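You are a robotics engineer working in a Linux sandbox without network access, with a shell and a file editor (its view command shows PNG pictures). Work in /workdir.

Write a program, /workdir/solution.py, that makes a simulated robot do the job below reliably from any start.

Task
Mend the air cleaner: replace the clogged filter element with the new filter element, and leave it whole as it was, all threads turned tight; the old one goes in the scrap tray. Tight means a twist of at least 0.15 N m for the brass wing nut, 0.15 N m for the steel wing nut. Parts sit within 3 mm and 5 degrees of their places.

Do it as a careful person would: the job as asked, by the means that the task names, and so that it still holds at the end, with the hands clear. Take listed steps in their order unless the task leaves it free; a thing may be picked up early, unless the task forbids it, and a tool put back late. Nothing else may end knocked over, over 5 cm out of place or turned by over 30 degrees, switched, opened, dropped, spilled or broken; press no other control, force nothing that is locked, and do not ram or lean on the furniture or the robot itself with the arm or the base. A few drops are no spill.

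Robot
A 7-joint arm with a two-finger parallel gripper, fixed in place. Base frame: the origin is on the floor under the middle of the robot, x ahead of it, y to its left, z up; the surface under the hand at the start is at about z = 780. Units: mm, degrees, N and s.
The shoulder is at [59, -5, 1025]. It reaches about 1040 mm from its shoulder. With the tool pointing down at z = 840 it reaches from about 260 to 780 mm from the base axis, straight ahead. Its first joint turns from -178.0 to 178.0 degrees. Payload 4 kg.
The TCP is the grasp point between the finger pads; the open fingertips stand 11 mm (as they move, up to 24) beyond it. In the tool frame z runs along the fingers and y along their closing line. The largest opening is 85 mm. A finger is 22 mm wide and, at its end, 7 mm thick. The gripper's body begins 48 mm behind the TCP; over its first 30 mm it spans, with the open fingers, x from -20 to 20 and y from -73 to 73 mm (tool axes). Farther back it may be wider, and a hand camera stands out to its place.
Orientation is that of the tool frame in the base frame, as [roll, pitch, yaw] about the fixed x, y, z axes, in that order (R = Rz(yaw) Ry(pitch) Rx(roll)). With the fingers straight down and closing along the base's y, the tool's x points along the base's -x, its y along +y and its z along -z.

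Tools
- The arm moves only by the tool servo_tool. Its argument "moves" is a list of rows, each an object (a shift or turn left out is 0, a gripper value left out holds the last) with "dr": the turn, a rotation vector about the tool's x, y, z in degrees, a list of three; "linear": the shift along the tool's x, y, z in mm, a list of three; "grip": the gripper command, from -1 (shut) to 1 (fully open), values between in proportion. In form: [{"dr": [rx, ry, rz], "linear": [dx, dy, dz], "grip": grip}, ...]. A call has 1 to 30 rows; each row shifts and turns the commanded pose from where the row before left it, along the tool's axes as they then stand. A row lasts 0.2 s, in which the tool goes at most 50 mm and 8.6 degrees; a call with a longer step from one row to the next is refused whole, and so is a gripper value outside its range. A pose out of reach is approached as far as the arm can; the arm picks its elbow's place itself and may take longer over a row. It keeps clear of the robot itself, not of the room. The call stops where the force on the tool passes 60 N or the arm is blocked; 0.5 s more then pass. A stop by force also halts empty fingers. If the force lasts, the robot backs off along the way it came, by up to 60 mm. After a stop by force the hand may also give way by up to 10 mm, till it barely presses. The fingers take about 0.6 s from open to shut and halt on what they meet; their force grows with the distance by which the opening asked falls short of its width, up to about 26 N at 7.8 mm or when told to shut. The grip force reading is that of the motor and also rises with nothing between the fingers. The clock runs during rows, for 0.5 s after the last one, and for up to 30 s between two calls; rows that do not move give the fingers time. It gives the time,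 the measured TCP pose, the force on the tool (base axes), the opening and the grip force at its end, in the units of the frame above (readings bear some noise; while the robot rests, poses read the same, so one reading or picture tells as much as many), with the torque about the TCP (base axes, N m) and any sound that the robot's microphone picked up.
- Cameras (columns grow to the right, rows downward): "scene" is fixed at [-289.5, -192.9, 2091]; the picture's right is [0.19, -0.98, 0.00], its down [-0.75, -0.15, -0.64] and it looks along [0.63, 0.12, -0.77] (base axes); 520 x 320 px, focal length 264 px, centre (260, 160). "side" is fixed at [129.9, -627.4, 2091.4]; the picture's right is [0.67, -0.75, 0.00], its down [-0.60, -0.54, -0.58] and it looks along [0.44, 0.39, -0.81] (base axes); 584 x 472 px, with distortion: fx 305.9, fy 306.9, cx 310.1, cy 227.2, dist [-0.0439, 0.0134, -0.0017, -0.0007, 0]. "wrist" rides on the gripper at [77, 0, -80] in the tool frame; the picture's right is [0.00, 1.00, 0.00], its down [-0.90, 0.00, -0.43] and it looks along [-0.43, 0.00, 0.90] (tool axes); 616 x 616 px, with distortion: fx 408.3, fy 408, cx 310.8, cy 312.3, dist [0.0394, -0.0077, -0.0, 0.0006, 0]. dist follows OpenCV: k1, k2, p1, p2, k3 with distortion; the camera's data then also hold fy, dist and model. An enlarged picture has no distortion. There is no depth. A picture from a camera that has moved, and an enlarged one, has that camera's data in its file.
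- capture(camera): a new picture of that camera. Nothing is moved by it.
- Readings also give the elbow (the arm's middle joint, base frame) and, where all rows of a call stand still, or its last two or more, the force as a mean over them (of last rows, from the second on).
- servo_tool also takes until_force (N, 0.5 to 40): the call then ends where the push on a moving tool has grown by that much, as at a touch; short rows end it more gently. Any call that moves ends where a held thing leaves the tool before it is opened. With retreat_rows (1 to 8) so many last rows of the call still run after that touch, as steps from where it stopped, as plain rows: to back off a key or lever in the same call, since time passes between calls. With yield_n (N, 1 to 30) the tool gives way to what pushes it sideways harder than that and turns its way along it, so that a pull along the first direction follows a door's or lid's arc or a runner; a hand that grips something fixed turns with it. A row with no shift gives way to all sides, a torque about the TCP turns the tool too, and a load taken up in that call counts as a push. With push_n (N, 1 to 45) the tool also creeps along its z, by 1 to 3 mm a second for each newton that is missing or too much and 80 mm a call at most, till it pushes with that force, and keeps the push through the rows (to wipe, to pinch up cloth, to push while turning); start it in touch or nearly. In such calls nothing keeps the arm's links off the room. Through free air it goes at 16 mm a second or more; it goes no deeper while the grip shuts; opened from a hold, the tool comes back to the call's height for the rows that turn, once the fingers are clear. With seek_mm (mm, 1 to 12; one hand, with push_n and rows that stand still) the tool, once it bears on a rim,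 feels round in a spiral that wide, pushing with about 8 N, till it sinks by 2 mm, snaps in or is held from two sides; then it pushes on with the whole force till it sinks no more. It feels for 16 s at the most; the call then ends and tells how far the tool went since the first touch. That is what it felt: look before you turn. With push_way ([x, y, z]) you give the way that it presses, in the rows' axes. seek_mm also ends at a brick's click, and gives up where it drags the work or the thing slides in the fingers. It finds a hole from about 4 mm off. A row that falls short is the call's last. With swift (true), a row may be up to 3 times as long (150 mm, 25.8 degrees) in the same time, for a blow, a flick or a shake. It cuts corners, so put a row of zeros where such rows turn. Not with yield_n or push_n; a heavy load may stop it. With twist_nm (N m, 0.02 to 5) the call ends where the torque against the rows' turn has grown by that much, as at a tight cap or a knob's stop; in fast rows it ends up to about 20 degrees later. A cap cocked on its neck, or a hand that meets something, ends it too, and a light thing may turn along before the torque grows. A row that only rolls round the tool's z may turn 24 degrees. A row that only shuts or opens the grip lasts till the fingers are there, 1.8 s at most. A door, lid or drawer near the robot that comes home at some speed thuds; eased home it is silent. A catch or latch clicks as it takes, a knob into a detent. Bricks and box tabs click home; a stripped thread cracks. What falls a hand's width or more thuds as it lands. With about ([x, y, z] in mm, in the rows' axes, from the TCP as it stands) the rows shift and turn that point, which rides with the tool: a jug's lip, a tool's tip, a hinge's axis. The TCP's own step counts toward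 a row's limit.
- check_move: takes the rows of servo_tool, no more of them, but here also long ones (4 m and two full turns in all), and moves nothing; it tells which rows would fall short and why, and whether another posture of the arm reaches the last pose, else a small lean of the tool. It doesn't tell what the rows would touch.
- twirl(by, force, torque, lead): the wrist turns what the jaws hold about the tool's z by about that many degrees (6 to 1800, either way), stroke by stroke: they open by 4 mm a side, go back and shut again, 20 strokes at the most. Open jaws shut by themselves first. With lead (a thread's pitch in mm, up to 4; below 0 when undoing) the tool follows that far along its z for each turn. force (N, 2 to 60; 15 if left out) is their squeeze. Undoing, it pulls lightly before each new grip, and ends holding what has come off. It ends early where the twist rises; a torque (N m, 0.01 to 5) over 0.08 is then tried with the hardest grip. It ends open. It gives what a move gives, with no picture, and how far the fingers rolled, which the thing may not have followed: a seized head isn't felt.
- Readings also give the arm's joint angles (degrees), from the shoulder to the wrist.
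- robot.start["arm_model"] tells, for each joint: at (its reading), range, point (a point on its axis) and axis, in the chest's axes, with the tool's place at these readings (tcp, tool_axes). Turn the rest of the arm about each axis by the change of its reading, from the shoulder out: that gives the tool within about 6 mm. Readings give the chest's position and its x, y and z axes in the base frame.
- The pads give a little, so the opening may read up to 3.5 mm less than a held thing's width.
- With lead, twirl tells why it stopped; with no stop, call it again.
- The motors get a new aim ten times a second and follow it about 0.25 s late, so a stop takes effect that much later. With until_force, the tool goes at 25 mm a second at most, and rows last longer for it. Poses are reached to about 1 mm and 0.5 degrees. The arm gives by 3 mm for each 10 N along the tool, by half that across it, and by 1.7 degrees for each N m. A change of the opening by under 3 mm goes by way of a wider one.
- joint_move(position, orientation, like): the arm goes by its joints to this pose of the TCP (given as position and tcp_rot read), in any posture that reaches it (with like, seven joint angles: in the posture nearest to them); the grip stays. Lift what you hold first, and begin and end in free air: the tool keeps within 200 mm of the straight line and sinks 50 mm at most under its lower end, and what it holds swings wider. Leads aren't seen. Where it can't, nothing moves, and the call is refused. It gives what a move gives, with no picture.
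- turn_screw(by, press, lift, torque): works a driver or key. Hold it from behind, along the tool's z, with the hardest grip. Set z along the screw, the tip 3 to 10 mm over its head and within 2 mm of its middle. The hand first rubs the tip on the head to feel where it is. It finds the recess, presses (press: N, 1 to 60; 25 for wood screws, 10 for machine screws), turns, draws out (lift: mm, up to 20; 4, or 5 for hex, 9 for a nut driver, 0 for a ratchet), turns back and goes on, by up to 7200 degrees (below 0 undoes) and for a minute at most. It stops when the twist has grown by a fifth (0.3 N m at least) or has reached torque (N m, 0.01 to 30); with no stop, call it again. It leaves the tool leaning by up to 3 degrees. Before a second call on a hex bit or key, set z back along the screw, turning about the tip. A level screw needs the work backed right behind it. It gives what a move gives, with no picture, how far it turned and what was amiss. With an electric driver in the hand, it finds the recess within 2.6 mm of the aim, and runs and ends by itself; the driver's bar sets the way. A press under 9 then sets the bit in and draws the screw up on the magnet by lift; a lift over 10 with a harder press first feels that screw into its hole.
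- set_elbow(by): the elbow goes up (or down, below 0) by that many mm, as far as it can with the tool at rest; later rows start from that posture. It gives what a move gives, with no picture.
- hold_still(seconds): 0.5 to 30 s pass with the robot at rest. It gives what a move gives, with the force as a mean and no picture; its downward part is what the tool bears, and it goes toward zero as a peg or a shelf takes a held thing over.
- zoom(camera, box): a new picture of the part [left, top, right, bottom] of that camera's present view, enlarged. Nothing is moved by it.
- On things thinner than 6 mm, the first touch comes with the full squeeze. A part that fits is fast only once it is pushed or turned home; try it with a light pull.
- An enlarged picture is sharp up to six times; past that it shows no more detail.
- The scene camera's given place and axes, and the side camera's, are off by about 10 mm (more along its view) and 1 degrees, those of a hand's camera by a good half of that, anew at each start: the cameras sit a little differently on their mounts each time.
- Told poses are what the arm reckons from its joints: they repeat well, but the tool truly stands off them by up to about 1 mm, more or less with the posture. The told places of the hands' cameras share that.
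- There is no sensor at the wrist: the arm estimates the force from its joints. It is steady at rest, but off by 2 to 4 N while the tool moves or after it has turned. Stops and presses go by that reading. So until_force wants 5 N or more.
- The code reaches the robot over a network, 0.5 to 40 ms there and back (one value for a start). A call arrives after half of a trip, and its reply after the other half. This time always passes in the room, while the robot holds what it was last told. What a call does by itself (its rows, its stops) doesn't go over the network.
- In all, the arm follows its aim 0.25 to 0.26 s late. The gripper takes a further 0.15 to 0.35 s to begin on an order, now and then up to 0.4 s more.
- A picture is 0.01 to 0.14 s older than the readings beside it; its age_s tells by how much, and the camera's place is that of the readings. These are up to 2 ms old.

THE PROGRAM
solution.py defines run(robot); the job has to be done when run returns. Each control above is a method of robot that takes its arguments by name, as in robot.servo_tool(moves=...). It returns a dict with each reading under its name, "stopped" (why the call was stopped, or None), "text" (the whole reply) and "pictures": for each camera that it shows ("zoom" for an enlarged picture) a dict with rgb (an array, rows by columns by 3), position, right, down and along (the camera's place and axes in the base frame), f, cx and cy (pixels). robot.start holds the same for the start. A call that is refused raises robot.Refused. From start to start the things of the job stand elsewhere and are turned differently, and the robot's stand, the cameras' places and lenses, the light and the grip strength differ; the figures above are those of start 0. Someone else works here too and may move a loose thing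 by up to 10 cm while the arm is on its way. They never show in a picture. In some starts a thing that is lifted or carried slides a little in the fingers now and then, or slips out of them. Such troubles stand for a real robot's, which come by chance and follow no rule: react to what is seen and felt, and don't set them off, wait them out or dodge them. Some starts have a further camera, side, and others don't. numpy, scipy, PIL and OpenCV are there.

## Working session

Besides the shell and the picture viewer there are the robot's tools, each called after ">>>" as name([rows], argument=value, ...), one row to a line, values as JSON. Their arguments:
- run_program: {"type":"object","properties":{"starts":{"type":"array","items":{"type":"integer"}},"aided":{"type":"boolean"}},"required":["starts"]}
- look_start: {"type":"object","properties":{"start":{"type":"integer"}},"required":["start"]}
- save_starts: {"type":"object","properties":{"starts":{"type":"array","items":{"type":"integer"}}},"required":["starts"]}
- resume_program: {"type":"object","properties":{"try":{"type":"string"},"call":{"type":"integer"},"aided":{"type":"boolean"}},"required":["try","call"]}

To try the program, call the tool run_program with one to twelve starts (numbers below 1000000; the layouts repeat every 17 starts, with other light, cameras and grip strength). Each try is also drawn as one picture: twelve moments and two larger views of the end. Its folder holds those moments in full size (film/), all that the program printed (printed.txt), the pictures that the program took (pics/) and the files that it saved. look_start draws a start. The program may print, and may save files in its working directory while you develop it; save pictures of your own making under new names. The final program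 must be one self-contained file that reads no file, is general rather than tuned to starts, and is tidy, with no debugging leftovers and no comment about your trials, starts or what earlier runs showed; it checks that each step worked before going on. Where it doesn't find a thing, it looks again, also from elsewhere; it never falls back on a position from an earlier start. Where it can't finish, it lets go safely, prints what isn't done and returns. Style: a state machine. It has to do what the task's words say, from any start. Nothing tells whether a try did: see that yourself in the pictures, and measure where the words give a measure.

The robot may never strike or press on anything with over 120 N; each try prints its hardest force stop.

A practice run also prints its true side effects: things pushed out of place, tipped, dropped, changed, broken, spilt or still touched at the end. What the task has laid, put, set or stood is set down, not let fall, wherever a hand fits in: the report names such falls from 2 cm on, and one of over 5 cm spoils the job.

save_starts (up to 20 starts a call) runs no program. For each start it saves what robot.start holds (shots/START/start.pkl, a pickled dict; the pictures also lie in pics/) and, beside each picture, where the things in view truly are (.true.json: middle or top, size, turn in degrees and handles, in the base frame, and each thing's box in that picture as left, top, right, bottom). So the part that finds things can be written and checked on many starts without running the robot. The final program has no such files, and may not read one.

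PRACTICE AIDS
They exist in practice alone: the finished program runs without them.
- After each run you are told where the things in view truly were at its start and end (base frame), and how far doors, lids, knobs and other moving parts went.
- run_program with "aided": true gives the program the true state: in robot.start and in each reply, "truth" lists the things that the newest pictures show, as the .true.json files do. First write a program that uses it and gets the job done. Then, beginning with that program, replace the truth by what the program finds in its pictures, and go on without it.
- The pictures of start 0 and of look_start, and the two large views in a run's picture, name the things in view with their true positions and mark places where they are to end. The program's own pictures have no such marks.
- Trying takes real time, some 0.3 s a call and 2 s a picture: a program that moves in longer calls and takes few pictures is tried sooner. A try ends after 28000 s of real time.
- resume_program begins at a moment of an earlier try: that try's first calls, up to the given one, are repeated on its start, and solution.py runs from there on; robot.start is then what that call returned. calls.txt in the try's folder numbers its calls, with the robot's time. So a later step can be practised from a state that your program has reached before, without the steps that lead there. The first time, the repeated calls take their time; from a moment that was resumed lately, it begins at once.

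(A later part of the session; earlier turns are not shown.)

```bash
cd /workdir && ls && wc -l src/*.py && cat mk.sh && cat src/1_head.py
```

```text
__pycache__
e1.py
ed.py
final.py
fl.py
lg.sh
lib.py
m.py
mk.sh
mont.py
off.py
p.py
park.py
pics
res.sh
res2.py
runs
shots
sm.sh
smoke.py
solution.py
src
src_v1
src_v2
src_v3
src_v4
start0
t1.py
t10.py
t11.py
t12.py
t13.py
t14.py
t15.py
t16.py
t17.py
t18.py
t19.py
t2.py
t20.py
t3.py
t4.py
t5.py
t6.py
t7.py
t8.py
t9.py
v
vis.py
vv.py
x_drop.py
x_loop.py
  120 src/1_head.py
  388 src/2_vision.py
  286 src/3_arm.py
  896 src/4_job.py
  149 src/9_dev.py
 1839 total
cd /workdir
cat src/1_head.py src/2_vision.py src/3_arm.py src/4_job.py > final.py
if [ "$1" = final ]; then cp final.py solution.py; else cat final.py src/9_dev.py > solution.py; fi
python -m py_compile solution.py && wc -l final.py
"""Mends the air cleaner: strips it, swaps the filter element and builds it up again.

Units are mm, degrees, N and N m. The place of a thing is the middle of its foot.
"""
from collections import Counter
from contextlib import suppress
from dataclasses import dataclass, replace
from enum import Enum, auto

import cv2
import numpy as np
from scipy import ndimage
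from scipy.optimize import least_squares, minimize
from scipy.spatial.transform import Rotation


# ---------------------------------------------------------------- the parts

@dataclass(frozen=True)
class Part:
    name: str
    rings: tuple        # radii of the outer and inner edge of its top face
    face: float         # height of that face over its foot
    colour: tuple       # log(red / green), log(blue / green), log(brightness / the bench's)
    radius: float = 0   # overall radius
    height: float = 0   # overall height
    seat: float = 0     # height of its foot over the bench when it is fitted
    hold: float = 0     # height of the TCP over its foot when it is gripped
    waist: float = 0    # how far from its foot the pads grip it when it has toppled
    pitch: float = 0    # thread pitch of a nut
    thread: float = 0   # how far a nut rises until it is off its thread

    @property
    def width(self):
        return 2 * self.rings[0]

    @property
    def thread_angle(self):
        return 360 * self.thread / self.pitch

    @property
    def barrel(self):
        """Length of its widest cylinder, from the foot up."""
        return COVER_SKIRT[1][1] + 3 if self is COVER else self.height

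    def pieces(self):
        """Its body as convex pieces: arrays of points about its middle, with z up and x along any wings."""
        pieces = [round_body((self.rings[0], 0), (self.rings[0], self.face))]
        if self is COVER:
            pieces.append(round_body(*COVER_SKIRT))
        if self.pitch:
            wing = np.array([(8 + share * (self.radius - 7.5), y, self.face + z) for share, z in WING for y in (-2, 2)])
            pieces += [wing, wing * (-1, 1, 1)]
        return [piece - self.height / 2 * UP for piece in pieces]


STEEL_NUT = Part("steel wing nut", (8.92, 3.78), 10, (-0.01, -0.01, 0.52), 20, 20, 152, 25.5, 9, 1.0, 6.5)
COVER = Part("red cover", (22.9, 4.15), 94, (0.97, 0.07, -0.75), 43, 94, 58, 102.5, 90)
BRASS_NUT = Part("brass wing nut", (8.92, 4.5), 11.3, (0.24, -0.88, 0.1), 17, 20, 122, 25.5, 9, 1.25, 8.5)
PLATE = Part("retaining plate", (28.4, 4.73), 9, (0, -0.02, 0.55), 29, 9, 113, 20.5, 4.5)
SLEEVE = Part("foam sleeve", (29.05, 24.55), 52, (-0.04, -0.02, 0.27), 29, 52, 58, 59, 35)
OLD_ELEMENT = Part("clogged filter element", (22.9, 4.73), 55, (0.18, -0.3, -0.65), 23, 55, 58, 61, 38)
NEW_ELEMENT = Part("new filter element", (22.9, 4.73), 55, (0.08, -0.58, 0.35), 23, 55, 58, 61, 38)
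DISH = Part("dish of the housing", (47.8, 44.3), 66, (0, 0, -0.6), 48)
STUD = Part("stud", (3.0, 2.02), 163, (0, -0.03, 0.05), 3)

COVER_SKIRT = ((42.5, 0), (42.5, 74), (39.5, 80))     # radii and heights
COVER_WALL = 3
WING = ((0, -8), (0.62, -4.5), (0.97, 1.5), (1, 6.5), (0.6, 10), (0.4, 8), (0, 0))    # share of its span, height
BENCH_GREY = 120        # pictures are scaled to show the bench this bright
BENCH_GUESS = 780       # the bench's height before it has been felt
CARRY_HEIGHT = 180      # what is carried stays this far over the bench
HOUSING = ((96, 28), (60, 66), (3, 163))    # radius and height of its base, its dish and its stud
TRAY_SIDE, TRAY_HEIGHT, TRAY_FLOOR = 115, 30, 4
TIP_LENGTH = 23.9       # nearly shut fingertips stand this far beyond the TCP
UP = np.array([0.0, 0.0, 1.0])


def wrap(angle, period=360):
    return (angle + period / 2) % period - period / 2


def unit(heading):
    return np.array([np.cos(np.radians(heading)), np.sin(np.radians(heading)), 0.0])


def at_height(point, z):
    return np.array([point[0], point[1], z], float)


def apart(a, b):
    return float(np.hypot(a[0] - b[0], a[1] - b[1]))


def turned(rotation_vector):
    return Rotation.from_rotvec(rotation_vector, degrees=True).as_matrix()


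def attitude(heading, lean=0.0):
    """Tool axes with the fingers down, the tool's x along heading, leaning that way by lean."""
    return turned(heading * UP) @ np.diag([1.0, -1.0, -1.0]) @ turned([0, lean, 0])


def round_body(*profile):
    """Points on upright circles, each given by its radius and height."""
    circle = np.array([unit(angle) for angle in range(0, 360, 12)])
    return np.vstack([radius * circle + z * UP for radius, z in profile])


def heading_of(way):
    return float(np.degrees(np.arctan2(way[1], way[0])))


def frame_of(normal, heading=0.0):
    """Three axes, as rows: the first as near to heading as it can be, the last along normal."""
    second = np.cross(normal, unit(heading) if abs(normal @ unit(heading)) < 0.9 else UP)
    second = second / np.linalg.norm(second)
    return np.array([np.cross(second, normal), second, normal])
```

```bash
cd /workdir && cat src/3_arm.py
```

```text
# ---------------------------------------------------------------- moving

class Setback(Exception):
    """A step did not work out; the job takes stock and tries again."""


class Stuck(Exception):
    """The job cannot go on."""


@dataclass
class Pose:
    position: np.ndarray
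    heading: float
    lean: float = 0.0
    roll: float = 0.0

    @property
    def axes(self):
        return attitude(self.heading, self.lean) @ turned([self.roll, 0, 0])

    def shifted(self, shift):
        return replace(self, position=self.position + shift)

    def raised(self, rise):
        return self.shifted(rise * UP)

    def at(self, z):
        return self.raised(z - self.position[2])


class Arm:
    """Moves the hand and takes its pictures. position and axes are measured; aim is what it was told."""

    FOLDED = 270    # the wrist stays this far out from the shoulder

    def __init__(self, robot):
        self.robot = robot
        start = robot.start
        self.mount = np.zeros(6)
        self.white = np.ones(3)
        self.note(start)
        self.aim = self.measured()
        model = start["arm_model"]
        joints = np.array(model["point"], float)
        shoulder = at_height(joints[0], joints[1][2])
        self.shoulder = np.array(start["chest position"]) + shoulder @ np.array(start["chest axes"])
        self.span = np.linalg.norm(joints[3] - joints[1]) + np.linalg.norm(joints[5] - joints[3]) - 13
        self.hand_length = np.linalg.norm(model["tcp"] - joints[5])
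        self.lens = start["pictures"]["wrist"]
        self.camera_place = (self.lens["position"] - self.position) @ self.axes
        self.camera_axes = self.axes.T @ View(self.lens).axes

    def note(self, reading):
        self.axes = Rotation.from_euler("xyz", reading["tcp_rot"], degrees=True).as_matrix()
        self.position = np.array(reading["position"], float)
        self.gap, self.moment, self.stopped = reading["finger_gap"], reading["moment"], reading["stopped"]
        self.twisted = max(abs(reading["joint angles"][joint]) for joint in (2, 4)) > 75

    def measured(self):
        heading, pitch, roll = Rotation.from_matrix(self.axes @ attitude(0)).as_euler("ZYX", degrees=True)
        return Pose(self.position, heading, -pitch, roll)

    # ---- reach

    def bearing(self, point):
        """The direction from the shoulder to a point. The wrist is mid-range at that heading."""
        return heading_of(point - self.shoulder)

    def wrist(self, pose):
        """Where the wrist is at a pose, from the shoulder."""
        return pose.position - self.hand_length * pose.axes[:, 2] - self.shoulder

    def excess(self, pose):
        """By how much a pose lies too far out; zero or less where the arm reaches it."""
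        wrist = self.wrist(pose)
        return float(np.hypot(*wrist[:2]) - np.sqrt(max(self.span ** 2 - wrist[2] ** 2, 0)))

    def can_work_at(self, pose):
        """Whether the arm reaches a pose and a little above it, with the wrist off its stops."""
        turn = abs(wrap(pose.heading - self.bearing(pose.position)))
        return turn < 160 and self.excess(pose.raised(50)) < 0 and np.hypot(*self.wrist(pose)[:2]) > self.FOLDED

    def within_reach(self, pose):
        return pose.shifted(-max(self.excess(pose), 0) * unit(self.bearing(pose.position)))

    # ---- moves

    def swing_to(self, pose):
        """Goes to a pose by the joints, into a posture with the elbow up."""
        angles = Rotation.from_matrix(pose.axes).as_euler("xyz", degrees=True)
        self.note(self.robot.joint_move(position=pose.position.tolist(), orientation=angles.tolist(),
                                        like=[self.bearing(pose.position), 20, 0, 80, 0, 60, 0]))
        self.aim = self.measured() if self.stopped else pose

    def move(self, goal, step=35.0, gap=None, pivot=np.zeros(3), **options):
        """Moves straight to goal, after setting the gap if one is given; tells whether it got there.

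        The hand turns about pivot (tool frame), the way that keeps the wrist off its stops.
        """
        start = self.aim
        shift = goal.position - start.position + (goal.axes - start.axes) @ pivot
        before, after = self.bearing(start.position), self.bearing(goal.position)
        turn = wrap(after - before) + wrap(goal.heading - after) - wrap(start.heading - before)
        tip, roll, distance = goal.lean - start.lean, goal.roll - start.roll, np.linalg.norm(shift)
        turn_step = 12.0 if not (tip or roll or start.lean or start.roll) and distance < 10 else 7.5
        count = int(np.ceil(max(distance / step, np.linalg.norm([turn, tip, roll]) / turn_step - 0.05, 1)))

        def part_way(share):
            pose = Pose(start.position + share * shift, start.heading + share * turn,
                        start.lean + share * tip, start.roll + share * roll)
            return pose.shifted((start.axes - pose.axes) @ pivot)

        poses = [part_way(share) for share in np.linspace(0, 1, count + 1)]
        rows = [] if gap is None else [self.grip_row(gap)]
        for here, there in zip(poses, poses[1:]):
            rotation = Rotation.from_matrix(here.axes.T @ there.axes).as_rotvec(degrees=True)
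            rows.append({"linear": ((there.position - here.position) @ here.axes).round(4).tolist(),
                         "dr": rotation.round(4).tolist()})
        for first in range(0, len(rows), 30):
            self.note(self.robot.servo_tool(moves=rows[first:first + 30], **options))
            if self.stopped:
                now = self.measured()
                if "on the row's line" not in self.stopped:
                    self.aim = now
                elif distance > abs(turn):
                    self.aim = part_way((now.position - start.position) @ shift / distance ** 2)
                elif turn:
                    self.aim = part_way(0.5 + wrap(now.heading - start.heading - turn / 2) / turn)
                return False
        self.aim = replace(goal, heading=start.heading + turn)
        return True

    def go(self, goal, **options):
        """A move through free air. What it falls short by refines the reckoning of the aim."""
        if not self.move(goal, **options):
            raise Setback(f"a move was {self.stopped.split(';')[0]}")
        off = self.position - self.aim.position
        if np.linalg.norm(off) > 8:
            self.aim = self.measured()
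            raise Setback("the hand did not get to its goal")
        self.aim = self.aim.shifted((0.15 if np.linalg.norm(off) < 2 else 0.8) * off)

    def settle(self, goal):
        """Corrects the hand's place sideways, if it is further off than the joints' friction leaves it."""
        for _ in range(2):
            off = at_height(self.position - goal.position, 0)
            if np.linalg.norm(off) < 0.75:
                return
            self.aim = self.aim.shifted(0.6 * at_height(self.position - self.aim.position, 0))
            self.move(goal)

    def feel(self, z, force=8.0, step=4.0):
        """Moves the hand up or down to z at most; tells whether it met something on the way."""
        return not self.move(self.aim.at(z), step=step, until_force=force)

    def seek(self):
        """Presses down lightly and feels round until what the hand holds sinks into its place."""
        self.note(self.robot.servo_tool(moves=[{}, {}], push_n=12, seek_mm=3, push_way=(-UP @ self.axes).tolist()))
        self.aim = self.measured()

    @staticmethod
    def grip_row(gap):
        return {"grip": float(np.clip(gap / 42.5 - 1, -1, 1))}

    def set_gap(self, gap):
        self.note(self.robot.servo_tool(moves=[self.grip_row(gap)]))

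    # ---- senses

    def twist(self):
        """Creeps 6 degrees clockwise and gives the mean of the torque that the hand meets."""
        readings = []
        for _ in range(6):
            self.move(replace(self.aim, heading=self.aim.heading - 1))
            readings.append(self.moment[2])
        return float(np.mean(readings[2:]))

    def look(self, centre=None, half=0.0):
        """A view from the hand's camera: whole, or enlarged to show half round centre."""
        box = None if centre is None else self.frame(centre, half)
        if box:
            picture = self.robot.zoom(camera="wrist", box=box)["pictures"]["zoom"]
        else:
            picture = self.robot.capture(camera="wrist")["pictures"]["wrist"]
        self.axes = View(picture).axes @ self.camera_axes.T
        return self.view_of(picture)

    def view_of(self, picture):
        """The picture as a view from where the hand's own readings put the camera."""
        pose = dict(zip(("right", "down", "along"), (self.axes @ self.camera_axes).T),
                    position=self.position + self.axes @ self.camera_place)
        return View({**picture, **pose}, self.mount, self.white)

    def frame(self, centre, half):
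        """The box of the camera's present view that shows half round centre; None if that is most of it."""
        expected = self.view_of(self.lens)
        size = np.array(expected.rgb.shape[1::-1])
        rim = expected.project(centre + half * np.array([unit(angle) for angle in range(0, 360, 30)]))
        reach = max(np.ptp(rim, axis=0).max() / 2 + 4, size.min() / 12)
        if reach > 0.42 * size.min():
            return None
        middle = np.clip((rim.min(0) + rim.max(0)) / 2, reach, size - reach)
        return [int(value) for value in (*(middle - reach), *(middle + reach))]


# ---------------------------------------------------------------- room on the bench

class BenchMap:
    """Where the bench is bare, and how much room the hand has there."""

    CELL = 6.0
    UNKNOWN_THING = (14, 220)   # overhang and height allowed for
    FRONT_EDGE = (0, 15)
    # The hand as boxes in the tool frame: from x, to x, half width, underside above the TCP.
    HAND = ((-22, 22, 75, 25), (-52, 0, 45, 58), (0, 97, 22, 58), (-52, 70, 52, 105),
            *((-50, 50, 50, under) for under in range(145, 300, 40)))

    def __init__(self, centre, outward):
        self.z = centre[2]
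        self.grid = plane_grid(centre, 560, self.CELL)
        self.front = (self.grid - centre) @ outward < 0
        self.bare = np.zeros(self.grid.shape[:2], bool)
        self.taken, self.within = self.bare.copy(), self.bare.copy()
        self.strange = np.zeros((0, 4))

    def near(self, things, margin):
        """The cells within margin of any of the things (rows of x, y, radius, height)."""
        return np.any([np.hypot(self.grid[..., 0] - x, self.grid[..., 1] - y) < radius + margin
                       for x, y, radius, _ in things], axis=0)

    def shown_bare(self, view):
        shown, inside = view.sample(self.grid, bare_bench(view)[1].astype(np.float32))
        return inside & (shown > 0.5), inside

    def add(self, view):
        self.bare |= self.shown_bare(view)[0]

    def finish(self, known):
        """Takes what is neither bare nor one of the known things for something tall, or the bench's edge."""
        self.bare = ndimage.binary_opening(self.bare, np.ones((4, 4)))
        self.taken |= self.near(known, 30)
        outline = cv2.convexHull(cv2.findNonZero(self.bare.astype(np.uint8)))
        self.within = ndimage.binary_erosion(cv2.fillConvexPoly(np.zeros(self.bare.shape), outline, 1), iterations=3)
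        strange = ndimage.binary_opening(~(self.bare | self.taken), np.ones((2, 2)))
        rims = strange & ndimage.binary_dilation(~strange)
        sizes = np.where((self.front & ~self.within)[rims][:, None], self.FRONT_EDGE, self.UNKNOWN_THING)
        self.strange = np.c_[self.grid[rims][:, :2], sizes]

    def covers(self, place):
        return bool((self.within & self.near([(*place[:2], 26, 0)], 0)).any())

    def still_bare(self, view, place, known, held):
        """Tells whether nothing has come to stand round a place; what has is entered in the map."""
        bare, inside = self.shown_bare(view)
        hidden = ndimage.binary_dilation(silhouette(view, held.pieces(), len(view.rgb)), iterations=40)
        inside &= view.sample(self.grid, hidden.astype(np.float32))[0] == 0
        watched = inside & self.bare & self.near([(*place[:2], 55, 0)], 0) & ~self.near(known, 20)
        filled = ndimage.binary_opening(watched & ~bare, np.ones((3, 3)))
        if filled.any():
            self.bare &= ~filled
            self.taken &= ~filled
            self.finish(known)
        return not filled.any()

    def bare_places(self, radius):
        room = ndimage.distance_transform_edt(ndimage.binary_closing(self.bare)) * self.CELL
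        return self.grid[::2, ::2][room[::2, ::2] > radius]

    def hand_room(self, pose, gap, known):
        """The least sideways distance from the hand to anything that stands high enough to meet it."""
        position, heading, lean = pose.position, pose.heading, pose.lean
        things = np.vstack([self.strange, known])
        offsets = things[:, :2] - position[:2]
        along, across = offsets @ unit(heading)[:2], abs(offsets @ unit(heading + 90)[:2])
        sine, cosine = np.sin(np.radians(lean)), np.cos(np.radians(lean))
        least = np.inf
        for back, front, half, under in ((-13, 13, gap / 2 + 12, -26), (-20, 20, gap / 2 + 32, 8)) + self.HAND:
            tall = self.z + things[:, 3] > position[2] + under * cosine + min(back * sine, front * sine) - 3
            ends = [x * cosine - z * sine for x in (back, front) for z in (under, under + 40)]
            outside = np.maximum(np.maximum(min(ends) - along, along - max(ends)), 0)
            room = np.hypot(outside, np.maximum(across - half, 0)) - things[:, 2]
            least = min(least, room[tall].min(initial=np.inf))
        return float(least)
```

```bash
cd /workdir && sed -n 1,470p src/4_job.py
```

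```text
# ---------------------------------------------------------------- the job

class Place(Enum):
    STUD = auto()
    BENCH = auto()
    TRAY = auto()
    HAND = auto()
    ASTRAY = auto()     # upright, but on something else
    AWKWARD = auto()    # toppled, or too hemmed in for the usual grip
    UNKNOWN = auto()


class State(Enum):
    FIND_CLEANER = auto()
    CALIBRATE = auto()
    MAP_BENCH = auto()
    NEXT_STEP = auto()
    TAKE_OFF = auto()
    SET_DOWN = auto()
    FETCH = auto()
    FIT = auto()
    START_THREAD = auto()
    SCREW_DOWN = auto()
    TAKE_STOCK = auto()
    LOCATE = auto()
    PICK_UP = auto()
    INSPECT = auto()
    FINISH = auto()
    GIVE_UP = auto()
    DONE = auto()


STEPS = ((STEEL_NUT, Place.BENCH), (COVER, Place.BENCH), (BRASS_NUT, Place.BENCH), (PLATE, Place.BENCH),
         (SLEEVE, Place.BENCH), (OLD_ELEMENT, Place.TRAY), (NEW_ELEMENT, Place.STUD), (SLEEVE, Place.STUD),
         (PLATE, Place.STUD), (BRASS_NUT, Place.STUD), (COVER, Place.STUD), (STEEL_NUT, Place.STUD))
LEANS = (0, 8, 16, 24, 32, 40)
LEAN_LIMITS = (-25, 55)  # at these leans the camera and the wrist still clear the bench
NUT_UPRIGHT = 25        # a nut cannot rest on the bench at a smaller tilt than this, so it stands
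SURVEY_LEAN = 25        # the hand's camera looks straight down at this lean
PAD_MIDDLE = 14         # the pads bear on a part about this far beyond the TCP
STROKE_GAP = 50         # the fingers pass round a nut's wings at this opening
TRAY_SCORE = 0.55       # a square outline that scores this much is the tray
ENOUGH_TWIST = 0.3      # well over the 0.15 N m that is asked for
MOST_SETBACKS = 9       # for any one part


def pad_pose(part, foot, heading, lean=0.0):
    """The hand's pose when it grips a part that stands at foot."""
    pads = foot + (part.hold - PAD_MIDDLE + 11 * np.sin(np.radians(lean))) * UP
    return Pose(pads - PAD_MIDDLE * attitude(heading, lean)[:, 2], heading, lean)


def open_gap(part):
    return min(part.width + 18, 85)


def ways_to_grip(seen):
    """Where the pads can take an awkward part: their middle, its width there, the heading and the lean."""
    part, tilt, toward = seen.part, seen.tilt, heading_of(seen.normal)
    if part is COVER and tilt > 120:
        for heading in toward + np.arange(0, 360, 45 if tilt > 170 else 360):
            for side in (90, -90):
                wall = seen.foot + 14 * seen.normal + (COVER.radius - COVER_WALL) * unit(heading + side)
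                yield wall, COVER_WALL, heading, max(180 + LEAN_LIMITS[0] - tilt, LEAN_LIMITS[0])
        return
    waist = seen.foot + part.waist * seen.normal
    if not part.pitch:
        ways = [(toward, -min(lean, tilt)) for lean in (-LEAN_LIMITS[0], 14, 0)]
        ways += [(toward + 180, min(lean, tilt)) for lean in (LEAN_LIMITS[1], 44, 20, 0)]
    elif tilt > NUT_UPRIGHT:
        ways = [(toward + turn, lean) for turn in (0, 180) for lean in (-14, 0, 20, 40)]
    else:
        ways = [(seen.wings + turn, lean) for turn in range(0, 360, 30) for lean in (0, 20, 40)]
    for heading, lean in ways:
        width = np.ptp(np.vstack(seen.pieces()) @ unit(heading + 90)) if part.pitch else part.width
        yield waist, width, heading, lean
    if part.height < 70 and abs(tilt - 90) < 30:
        for side in (90, -90):
            yield seen.middle, part.height, toward + side, 0


def righting_lean(normal):
    """The lean of the hand that brings a normal, given in the tool frame, nearest to upright."""
    return float(np.degrees(np.arctan2(normal[0], -normal[2])))


def tilt_after_righting(normal):
    """The least tilt to which the hand can bring such a normal when it is low over the bench."""
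    upward = (attitude(0, np.clip(righting_lean(normal), *LEAN_LIMITS)) @ normal)[2]
    return float(np.degrees(np.arccos(np.clip(upward, -1, 1))))


class Job:
    def __init__(self, robot):
        self.robot = robot
        self.arm = Arm(robot)
        self.steps = list(STEPS)
        self.bench_z = BENCH_GUESS
        self.bench = None
        self.stud = None            # where the stud's axis meets the bench
        self.tray = None
        self.place = {part: Place.STUD for part, _ in STEPS}
        self.place[NEW_ELEMENT] = Place.UNKNOWN
        self.foot = {}              # last seen places of the parts
        self.fallen = set()         # parts that have left the hand without being set down
        self.awkward = None         # the part that was last found in an awkward place
        self.failed_grips = []      # poses at which the fingers did not get hold of it
        self.held = None            # top face of the held part, in the tool frame
        self.first_look = None      # that face as the loose fit saw it when it was gripped
        self.undone = {STEEL_NUT: 0.0, BRASS_NUT: 0.0}  # degrees by which a nut is off its seat
        self.tight = set()
        self.inspected = False
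        self.setbacks = Counter()

    @property
    def part(self):
        return self.steps[0][0]

    @property
    def goal(self):
        return self.steps[0][1]

    def run(self):
        state = State.FIND_CLEANER
        while state is not State.DONE:
            try:
                state = getattr(self, state.name.lower())()
            except (Setback, self.robot.Refused) as setback:
                print(f"Setback with the {self.part.name}: {setback}.")
                self.setbacks[self.part] += 1
                if self.setbacks[self.part] > MOST_SETBACKS:
                    state = State.GIVE_UP
                else:
                    state = State.TAKE_STOCK if self.bench else State.FIND_CLEANER
            except Stuck as reason:
                print(f"Stuck: {reason}.")
                state = State.GIVE_UP

    # ---- getting about

    def travel_height(self):
        """The hand's height at which it passes over the cleaner with what it holds."""
        hanging = max(self.arm.position[2] - self.held_face().base[2], self.held.part.hold) if self.held else 0
        return self.bench_z + CARRY_HEIGHT + max(hanging, TIP_LENGTH)

    def clear_pose(self):
        """The pose above the hand from which it travels; the wrist cannot lean back up there."""
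        aim = self.arm.aim
        return self.arm.within_reach(replace(aim, lean=max(aim.lean, 0)).at(self.travel_height()))

    def travel(self, goal, gap=None):
        """Rises clear of the things on the bench and goes across to above the goal."""
        arm, z, step = self.arm, self.travel_height(), 18 if self.held else 35
        if arm.position[2] < z - 3:
            arm.go(self.clear_pose(), step=min(step, 25))
        arm.go(arm.within_reach(goal.at(max(z, goal.position[2]))), step=step, gap=gap)
        if self.held and not self.carrying():
            raise Setback("it has left the hand")

    def withdraw(self):
        """Draws the hand up gently from wherever it is; tells whether nothing held it back."""
        arm = self.arm
        return arm.position[2] > self.travel_height() - 3 or arm.move(self.clear_pose(), step=5, until_force=15)

    def untwist(self):
        """Brings the arm back into its usual posture, which a steep lean may have cost it."""
        arm = self.arm
        if self.withdraw():
            arm.move(arm.within_reach(arm.aim.raised(70)))
            with suppress(self.robot.Refused):
                arm.swing_to(self.survey_pose(arm.position))

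    def overhead_pose(self, point, lean=0.0):
        """A low pose that puts the hand's camera straight above a point."""
        heading = self.arm.bearing(point)
        return Pose(point - attitude(heading, lean) @ self.arm.camera_place, heading, lean).at(self.bench_z)

    def survey_pose(self, point, height=320):
        """A high pose from which the hand's camera looks straight down at a point."""
        arm = self.arm
        pose = self.overhead_pose(point, SURVEY_LEAN).at(self.bench_z + height)
        outward = unit(pose.heading)
        return arm.within_reach(pose.shifted(max(300 - (pose.position - arm.shoulder) @ outward, 0) * outward))

    def surveys(self, point):
        """Wide views of a point and then of its surroundings."""
        out, side = unit(self.arm.bearing(point)), unit(self.arm.bearing(point) + 90)
        for forward, sideways in ((0, 0), (0, 220), (-140, 110), (-140, -110), (0, -220), (130, -110), (130, 110)):
            self.travel(self.survey_pose(point + forward * out + sideways * side))
            yield self.arm.look()

    def known_things(self, without=None, over=-np.inf):
        """Rows of x, y, radius and height for the things of the job that stand well over a level."""
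        things = [(*self.stud[:2], *size) for size in HOUSING] + [(*self.tray[:2], TRAY_SIDE / 2, TRAY_FLOOR)]
        things += [(*(self.tray + 0.6 * TRAY_SIDE * unit(angle))[:2], 12, TRAY_HEIGHT) for angle in range(0, 360, 15)]
        for part, place in self.place.items():
            if part is not without and place is Place.STUD:
                things.append((*self.stud[:2], part.radius, part.seat + part.height))
            elif part is not without and place in (Place.BENCH, Place.TRAY):
                things.append((*self.foot[part][:2], part.radius, part.height))
        return np.reshape([thing for thing in things if self.bench_z + thing[3] > over + 8], (-1, 4))

    def seat(self, part):
        return self.stud + part.seat * UP

    def stud_foot(self, part):
        """Where a part's foot is on the stud: on its seat, or as far up as a nut is undone."""
        return self.seat(part) + np.clip(self.undone.get(part, 0) / 360 * part.pitch, 0, part.thread) * UP

    def stud_leans(self, part):
        """The leans at which the arm can lift a part off the stud; a nut must turn upright."""
        clear, heading = self.stud + (STUD.face + 6) * UP, self.arm.bearing(self.stud)
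        leans = [lean for lean in (LEANS[:1] if part.pitch else LEANS)
                 if self.arm.excess(pad_pose(part, clear, heading, lean)) < 0]
        if not leans:
            raise Stuck("the air cleaner is out of reach")
        return leans

    def best_grip(self, part, foot, leans, wings=None):
        """The merit, the room and the pose of the best way to bring the hand to a part at foot."""
        arm, known, bearing = self.arm, self.known_things(part, foot[2]), self.arm.bearing(foot)
        best = (-np.inf, -np.inf, None)
        for heading in bearing + np.arange(-150, 151, 15) if wings is None else (wings, wings + 180):
            for lean in leans:
                pose = pad_pose(part, foot, heading, lean)
                stretch = max(arm.excess(pose.raised(CARRY_HEIGHT)), 0)
                cost = 0.06 * abs(wrap(heading - bearing)) + 0.6 * (lean - leans[0]) + 0.3 * stretch
                if 25 - cost > best[0] and arm.can_work_at(pose):
                    room = self.bench.hand_room(pose, open_gap(part), known)
                    if min(room, 25) - cost > best[0]:
                        best = (min(room, 25) - cost, room, pose)
        return best

    def awkward_grip(self, seen):
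        """The best pose in which to grip an awkward part, and the part's width between the pads."""
        known, floor = self.known_things(seen.part, seen.base[2]), max(seen.base[2] - 3, self.bench_z)
        grips = []
        for pads, width, heading, lean in ways_to_grip(seen):
            axes = attitude(heading, lean)
            lowest = floor + 11 * abs(axes[2, 0]) - 8 * axes[2, 2]
            pose = Pose(at_height(pads, max(pads[2], lowest)) - PAD_MIDDLE * axes[:, 2], heading, lean)
            tilt_left = tilt_after_righting(seen.normal @ axes)
            failures = sum(apart(pose.position, other.position) < 25 and abs(wrap(heading - other.heading, 180)) < 45
                           for other in self.failed_grips)
            cost = 0.2 * min(tilt_left, 70) + 0.05 * max(lean, 0) + 15 * failures
            if self.arm.can_work_at(pose):
                grips.append((min(self.bench.hand_room(pose, width + 16, known), 8) - cost, pose, width))
        if not grips:
            raise Stuck(f"the {seen.part.name} lies out of reach")
        return max(grips, key=lambda grip: grip[0])[1:]

    def parking_place(self, part, lean):
        """A bare place near the cleaner with room for the hand, and the heading to use there."""
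        places = self.bench.bare_places(part.radius + 12)
        out = np.linalg.norm(places[:, :2] - self.arm.shoulder[:2], axis=1)
        keep = (out > 300) & (out < 690)
        for x, y, radius, _ in self.known_things(part):
            keep &= np.linalg.norm(places[:, :2] - (x, y), axis=1) > radius + part.radius + 15
        places, out = places[keep], out[keep]
        cost = 0.04 * np.linalg.norm(places[:, :2] - self.stud[:2], axis=1) + 0.05 * np.maximum(out - 560, 0)
        # The hand will have to come to the tray and to the new element while this part is parked.
        wanted = part.radius + (105 if part.height > NEW_ELEMENT.hold else 70)
        for later in (self.tray, self.foot[NEW_ELEMENT]):
            cost += 0.6 * np.maximum(wanted - np.linalg.norm(places[:, :2] - later[:2], axis=1), 0)
        best = (-np.inf, None, None)
        for index in np.argsort(cost):
            if 25 - cost[index] < best[0]:
                break
            merit, room, pose = self.best_grip(part, places[index], [lean])
            if room > 0 and merit - cost[index] > best[0]:
                best = (merit - cost[index], places[index], pose.heading)
        if best[1] is None:
            raise Stuck(f"there is no room on the bench for the {part.name}")
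        return at_height(best[1], self.bench_z), best[2]

    def free_place(self, part):
        """A parking place that is still bare when the camera looks down on it, and the heading for it."""
        for _ in range(5):
            foot, heading = self.parking_place(part, self.resting_lean())
            self.travel(self.overhead_pose(foot))
            if self.bench.still_bare(self.arm.look(), foot, self.known_things(part), self.held_face()):
                return foot, heading
        raise Stuck(f"no place on the bench stays free for the {part.name}")

    # ---- looking

    def sight(self, part, foot, half, rises=(0,)):
        view = self.arm.look(foot + part.face * UP, half + part.radius + 6)
        return find_part(view, part, foot, half, rises)

    def look_aslant(self, point, offset, half):
        """An enlarged view of a point, with the camera that far off the vertical through it."""
        self.travel(self.survey_pose(point + offset, point[2] - self.bench_z + 190))
        return self.arm.look(point, half)

    def lookalikes(self, part):
        """Outlines of the parts of a like colour that stand on the bench or in the tray."""
        return [foot + round_body((other.radius + 2, 0), (other.radius + 2, other.height))
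                for other, foot in self.foot.items() if self.place[other] in (Place.BENCH, Place.TRAY)
                and np.linalg.norm(np.subtract(other.colour, part.colour)[:2]) < 0.5]

    def leads(self, part):
        """Places worth a closer look: where a part was last, and then what wide views suggest."""
        near, others = self.foot[part], self.lookalikes(part)
        yield near
        if apart(near, self.stud) < 120:
            yield self.seat(part)
        for view in self.surveys(at_height(near, self.bench_z)):
            patches = filter(self.bench.covers, find_patches(view, part, self.bench_z + part.height / 2, others))
            for place in sorted(patches, key=lambda place: apart(place, near))[:5]:
                yield at_height(place, self.bench_z)
            seen = find_part(view, part, at_height(view.origin, self.bench_z), 340, range(0, 161, 20))
            if seen and self.bench.covers(seen.foot):
                yield seen.foot

    def examine(self, part, foot):
        """Measures from three sides where a part near foot is and how it stands or lies, or gives None."""
        middle, bearing = foot + part.height / 2 * UP, self.arm.bearing(foot)
        views = [self.look_aslant(middle, offset, part.radius + 45)
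                 for offset in (np.zeros(3), 115 * unit(bearing + 110), 115 * unit(bearing - 110))]
        seen = find_standing(views, part, foot)
        if seen is None:
            seen = fit_body(views, part, middle, self.lookalikes(part), self.bench_z)
            if seen and not part.pitch:
                seen = max(seen, seen.reversed(), key=self.face_score)
        return seen if seen and -10 < seen.base[2] - self.bench_z < CARRY_HEIGHT else None

    def face_score(self, seen):
        """How well the end of a cylinder shows the top face; middling if the camera cannot get to see it."""
        if seen.normal[2] > -0.5:
            view = self.look_aslant(seen.centre, 185 * at_height(seen.normal, 0), seen.part.radius + 15)
            way = view.origin - seen.centre
            if way @ seen.normal > 0.3 * np.linalg.norm(way):
                return spot_face(view, seen.part, seen.centre, 6, seen.normal)[1]
        return 0.75 * WHOLE_FACE

    def search(self, part):
        tried = []
        for foot in self.leads(part):
            if apart(foot, self.arm.shoulder) < 900 and all(np.linalg.norm(foot - other) > 20 for other in tried):
                tried.append(foot)
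                seen = self.examine(part, foot)
                if seen and apart(seen.base, foot) > 25:
                    again = self.examine(part, seen.base)
                    seen = seen if again and again.tilt > UPRIGHT and again.support < seen.support else again
                if seen:
                    return seen
        raise Stuck(f"the {part.name} was not found")

    def locate_tray(self):
        self.travel(self.overhead_pose(self.tray))
        tray, score = spot_tray(self.arm.look(), self.tray, 40, self.stud)
        views = self.surveys(self.tray)
        while score < TRAY_SCORE:
            view = next(views, None)
            if view is None:
                raise Stuck("the scrap tray was not found")
            tray, score = spot_tray(view, at_height(view.origin, self.bench_z), 300, self.stud)
        self.tray = tray

    def locate_stud(self):
        """Measures where the stud stands, by its tip, with the camera straight above it."""
        near, views = self.stud, self.surveys(self.stud)
        while True:
            self.travel(self.overhead_pose(near))
            tip = self.sight(STUD, near, 6)
            if tip:
                self.stud = tip.foot
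                return
            view = next(views, None)
            if view is None:
                raise Stuck("the stud was not found")
            base = COVER if self.place[COVER] is Place.STUD else DISH
            seen = find_part(view, base, self.seat(base), 120)
            near = at_height(seen.centre, self.bench_z) if seen else self.stud

    def place_of(self, seen):
        """What a part stands on."""
        part, foot, height = seen.part, seen.foot, seen.foot[2] - self.bench_z
        if seen.tilt > (NUT_UPRIGHT if part.pitch else UPRIGHT):
            return Place.AWKWARD
        if apart(foot, self.stud) < 4 and -10 < height - part.seat < (20 if part.pitch else 3):
            return Place.STUD
        if part.pitch and self.best_grip(part, foot, [0], seen.wings)[1] < -5:
            return Place.AWKWARD
        if height < TRAY_FLOOR + 4 and apart(foot, self.tray) < (TRAY_SIDE + part.width) / 2 - 2:
            return Place.ASTRAY if part in self.fallen else Place.TRAY
        return Place.BENCH if height < 4 else Place.ASTRAY

    # ---- holding

    def in_hand(self, seen):
        axes = self.arm.axes
        return Sighting(seen.part, (seen.centre - self.arm.position) @ axes, seen.normal @ axes, seen.support)

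    def held_face(self, hand=None):
        """The top face of the held part in the base frame, with the hand at a pose or else where it is."""
        hand, held = hand or self.arm, self.held
        return Sighting(held.part, hand.position + hand.axes @ held.centre, hand.axes @ held.normal, 1.0)

    def carrying(self):
        return self.place[self.part] is Place.HAND and self.arm.gap > COVER_WALL / 2

    def gripping(self, part):
        return -4.5 < self.arm.gap - part.width < 3

    def shut_on(self, part):
        self.arm.set_gap(0)
        if not self.gripping(part):
            raise Setback(f"the fingers shut to {self.arm.gap:.0f} mm")

    def note_grip(self, before):
        """Notes how a part, which was seen just before it was gripped, sits in the fingers."""
        part, across = before.part, self.arm.axes[:, 1]
        view = self.arm.look(before.centre, part.radius + 12)
        centre = before.centre - across * np.clip((before.middle - self.arm.position) @ across, -4, 4)
        seen = fit_face(view, part, centre, before.normal)
        if seen.support < 0.3 or np.linalg.norm(seen.centre - centre) > 2:
            seen.centre = centre
        self.held = self.in_hand(seen)
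        self.first_look = self.in_hand(fit_face(view, part, seen.centre, seen.normal, loose=True))

    def check_held(self):
        """Looks at the held part and follows it if it has slid; tells whether it is held as it should be."""
        arm, part = self.arm, self.held.part
        if not self.carrying():
            raise Setback("it has left the hand")
        view = arm.look(self.held_face().centre, part.radius + 12)
        expected = self.held_face()
        seen = fit_face(view, part, expected.centre, expected.normal)
        if seen.support > 0.8 * self.held.support and np.linalg.norm(seen.centre - expected.centre) < 0.4:
            return True
        tries = [(*spot_face(view, part, expected.centre - drop * UP, 12, normal), normal)
                 for drop in (-6, -3, 0, 3, 6, 10)
                 for normal in (turned(tilt * arm.axes[:, 1]) @ expected.normal for tilt in (-24, -12, 0, 12, 24))]
        centre, score, normal = max(tries, key=lambda found: found[1])
        seen = self.in_hand(fit_face(view, part, centre, normal, loose=True))
        if score < 0.3 or seen.support < 0.35:
            return False
        normal = self.held.normal + (seen.normal - self.first_look.normal) * [1, 0, 1]
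        self.held = Sighting(part, self.held.centre + seen.centre - self.first_look.centre,
                             normal / np.linalg.norm(normal), self.held.support)
        self.first_look = seen
        return self.gripping(part)

    def upright_lean(self):
        """The lean of the hand at which the held part stands upright; a slight one is left out."""
        lean = righting_lean(self.held.normal)
        return 0.0 if abs(lean) < (3 if self.held.part.pitch else 0.7) else lean

    def resting_lean(self):
        """The lean at which to set the held part down, as upright as the hand can bring it."""
        return float(np.clip(self.upright_lean(), *LEAN_LIMITS)) if abs(self.held.normal[1]) < 0.7 else 0.0

    def resting_pose(self, base, heading):
        """The pose of the hand that rests the held part on base."""
        pose = Pose(np.zeros(3), heading, self.resting_lean())
        return pose.shifted(base - self.held_face(pose).base)

    def holding_pose(self, foot, heading):
        """The pose of the hand that stands the held part at foot."""
        lean = self.upright_lean()
        return Pose(foot + self.held.part.face * UP - attitude(heading, lean) @ self.held.centre, heading, lean)

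    def feel_to(self, foot, **options):
        """Moves the held part up or down to the height of foot at most; tells whether it met something."""
        return self.arm.feel(self.arm.position[2] + foot[2] - self.held_face().foot[2], **options)

    def let_go(self, place, foot):
        """Opens the fingers, draws them back and makes sure that the part stands at foot."""
```

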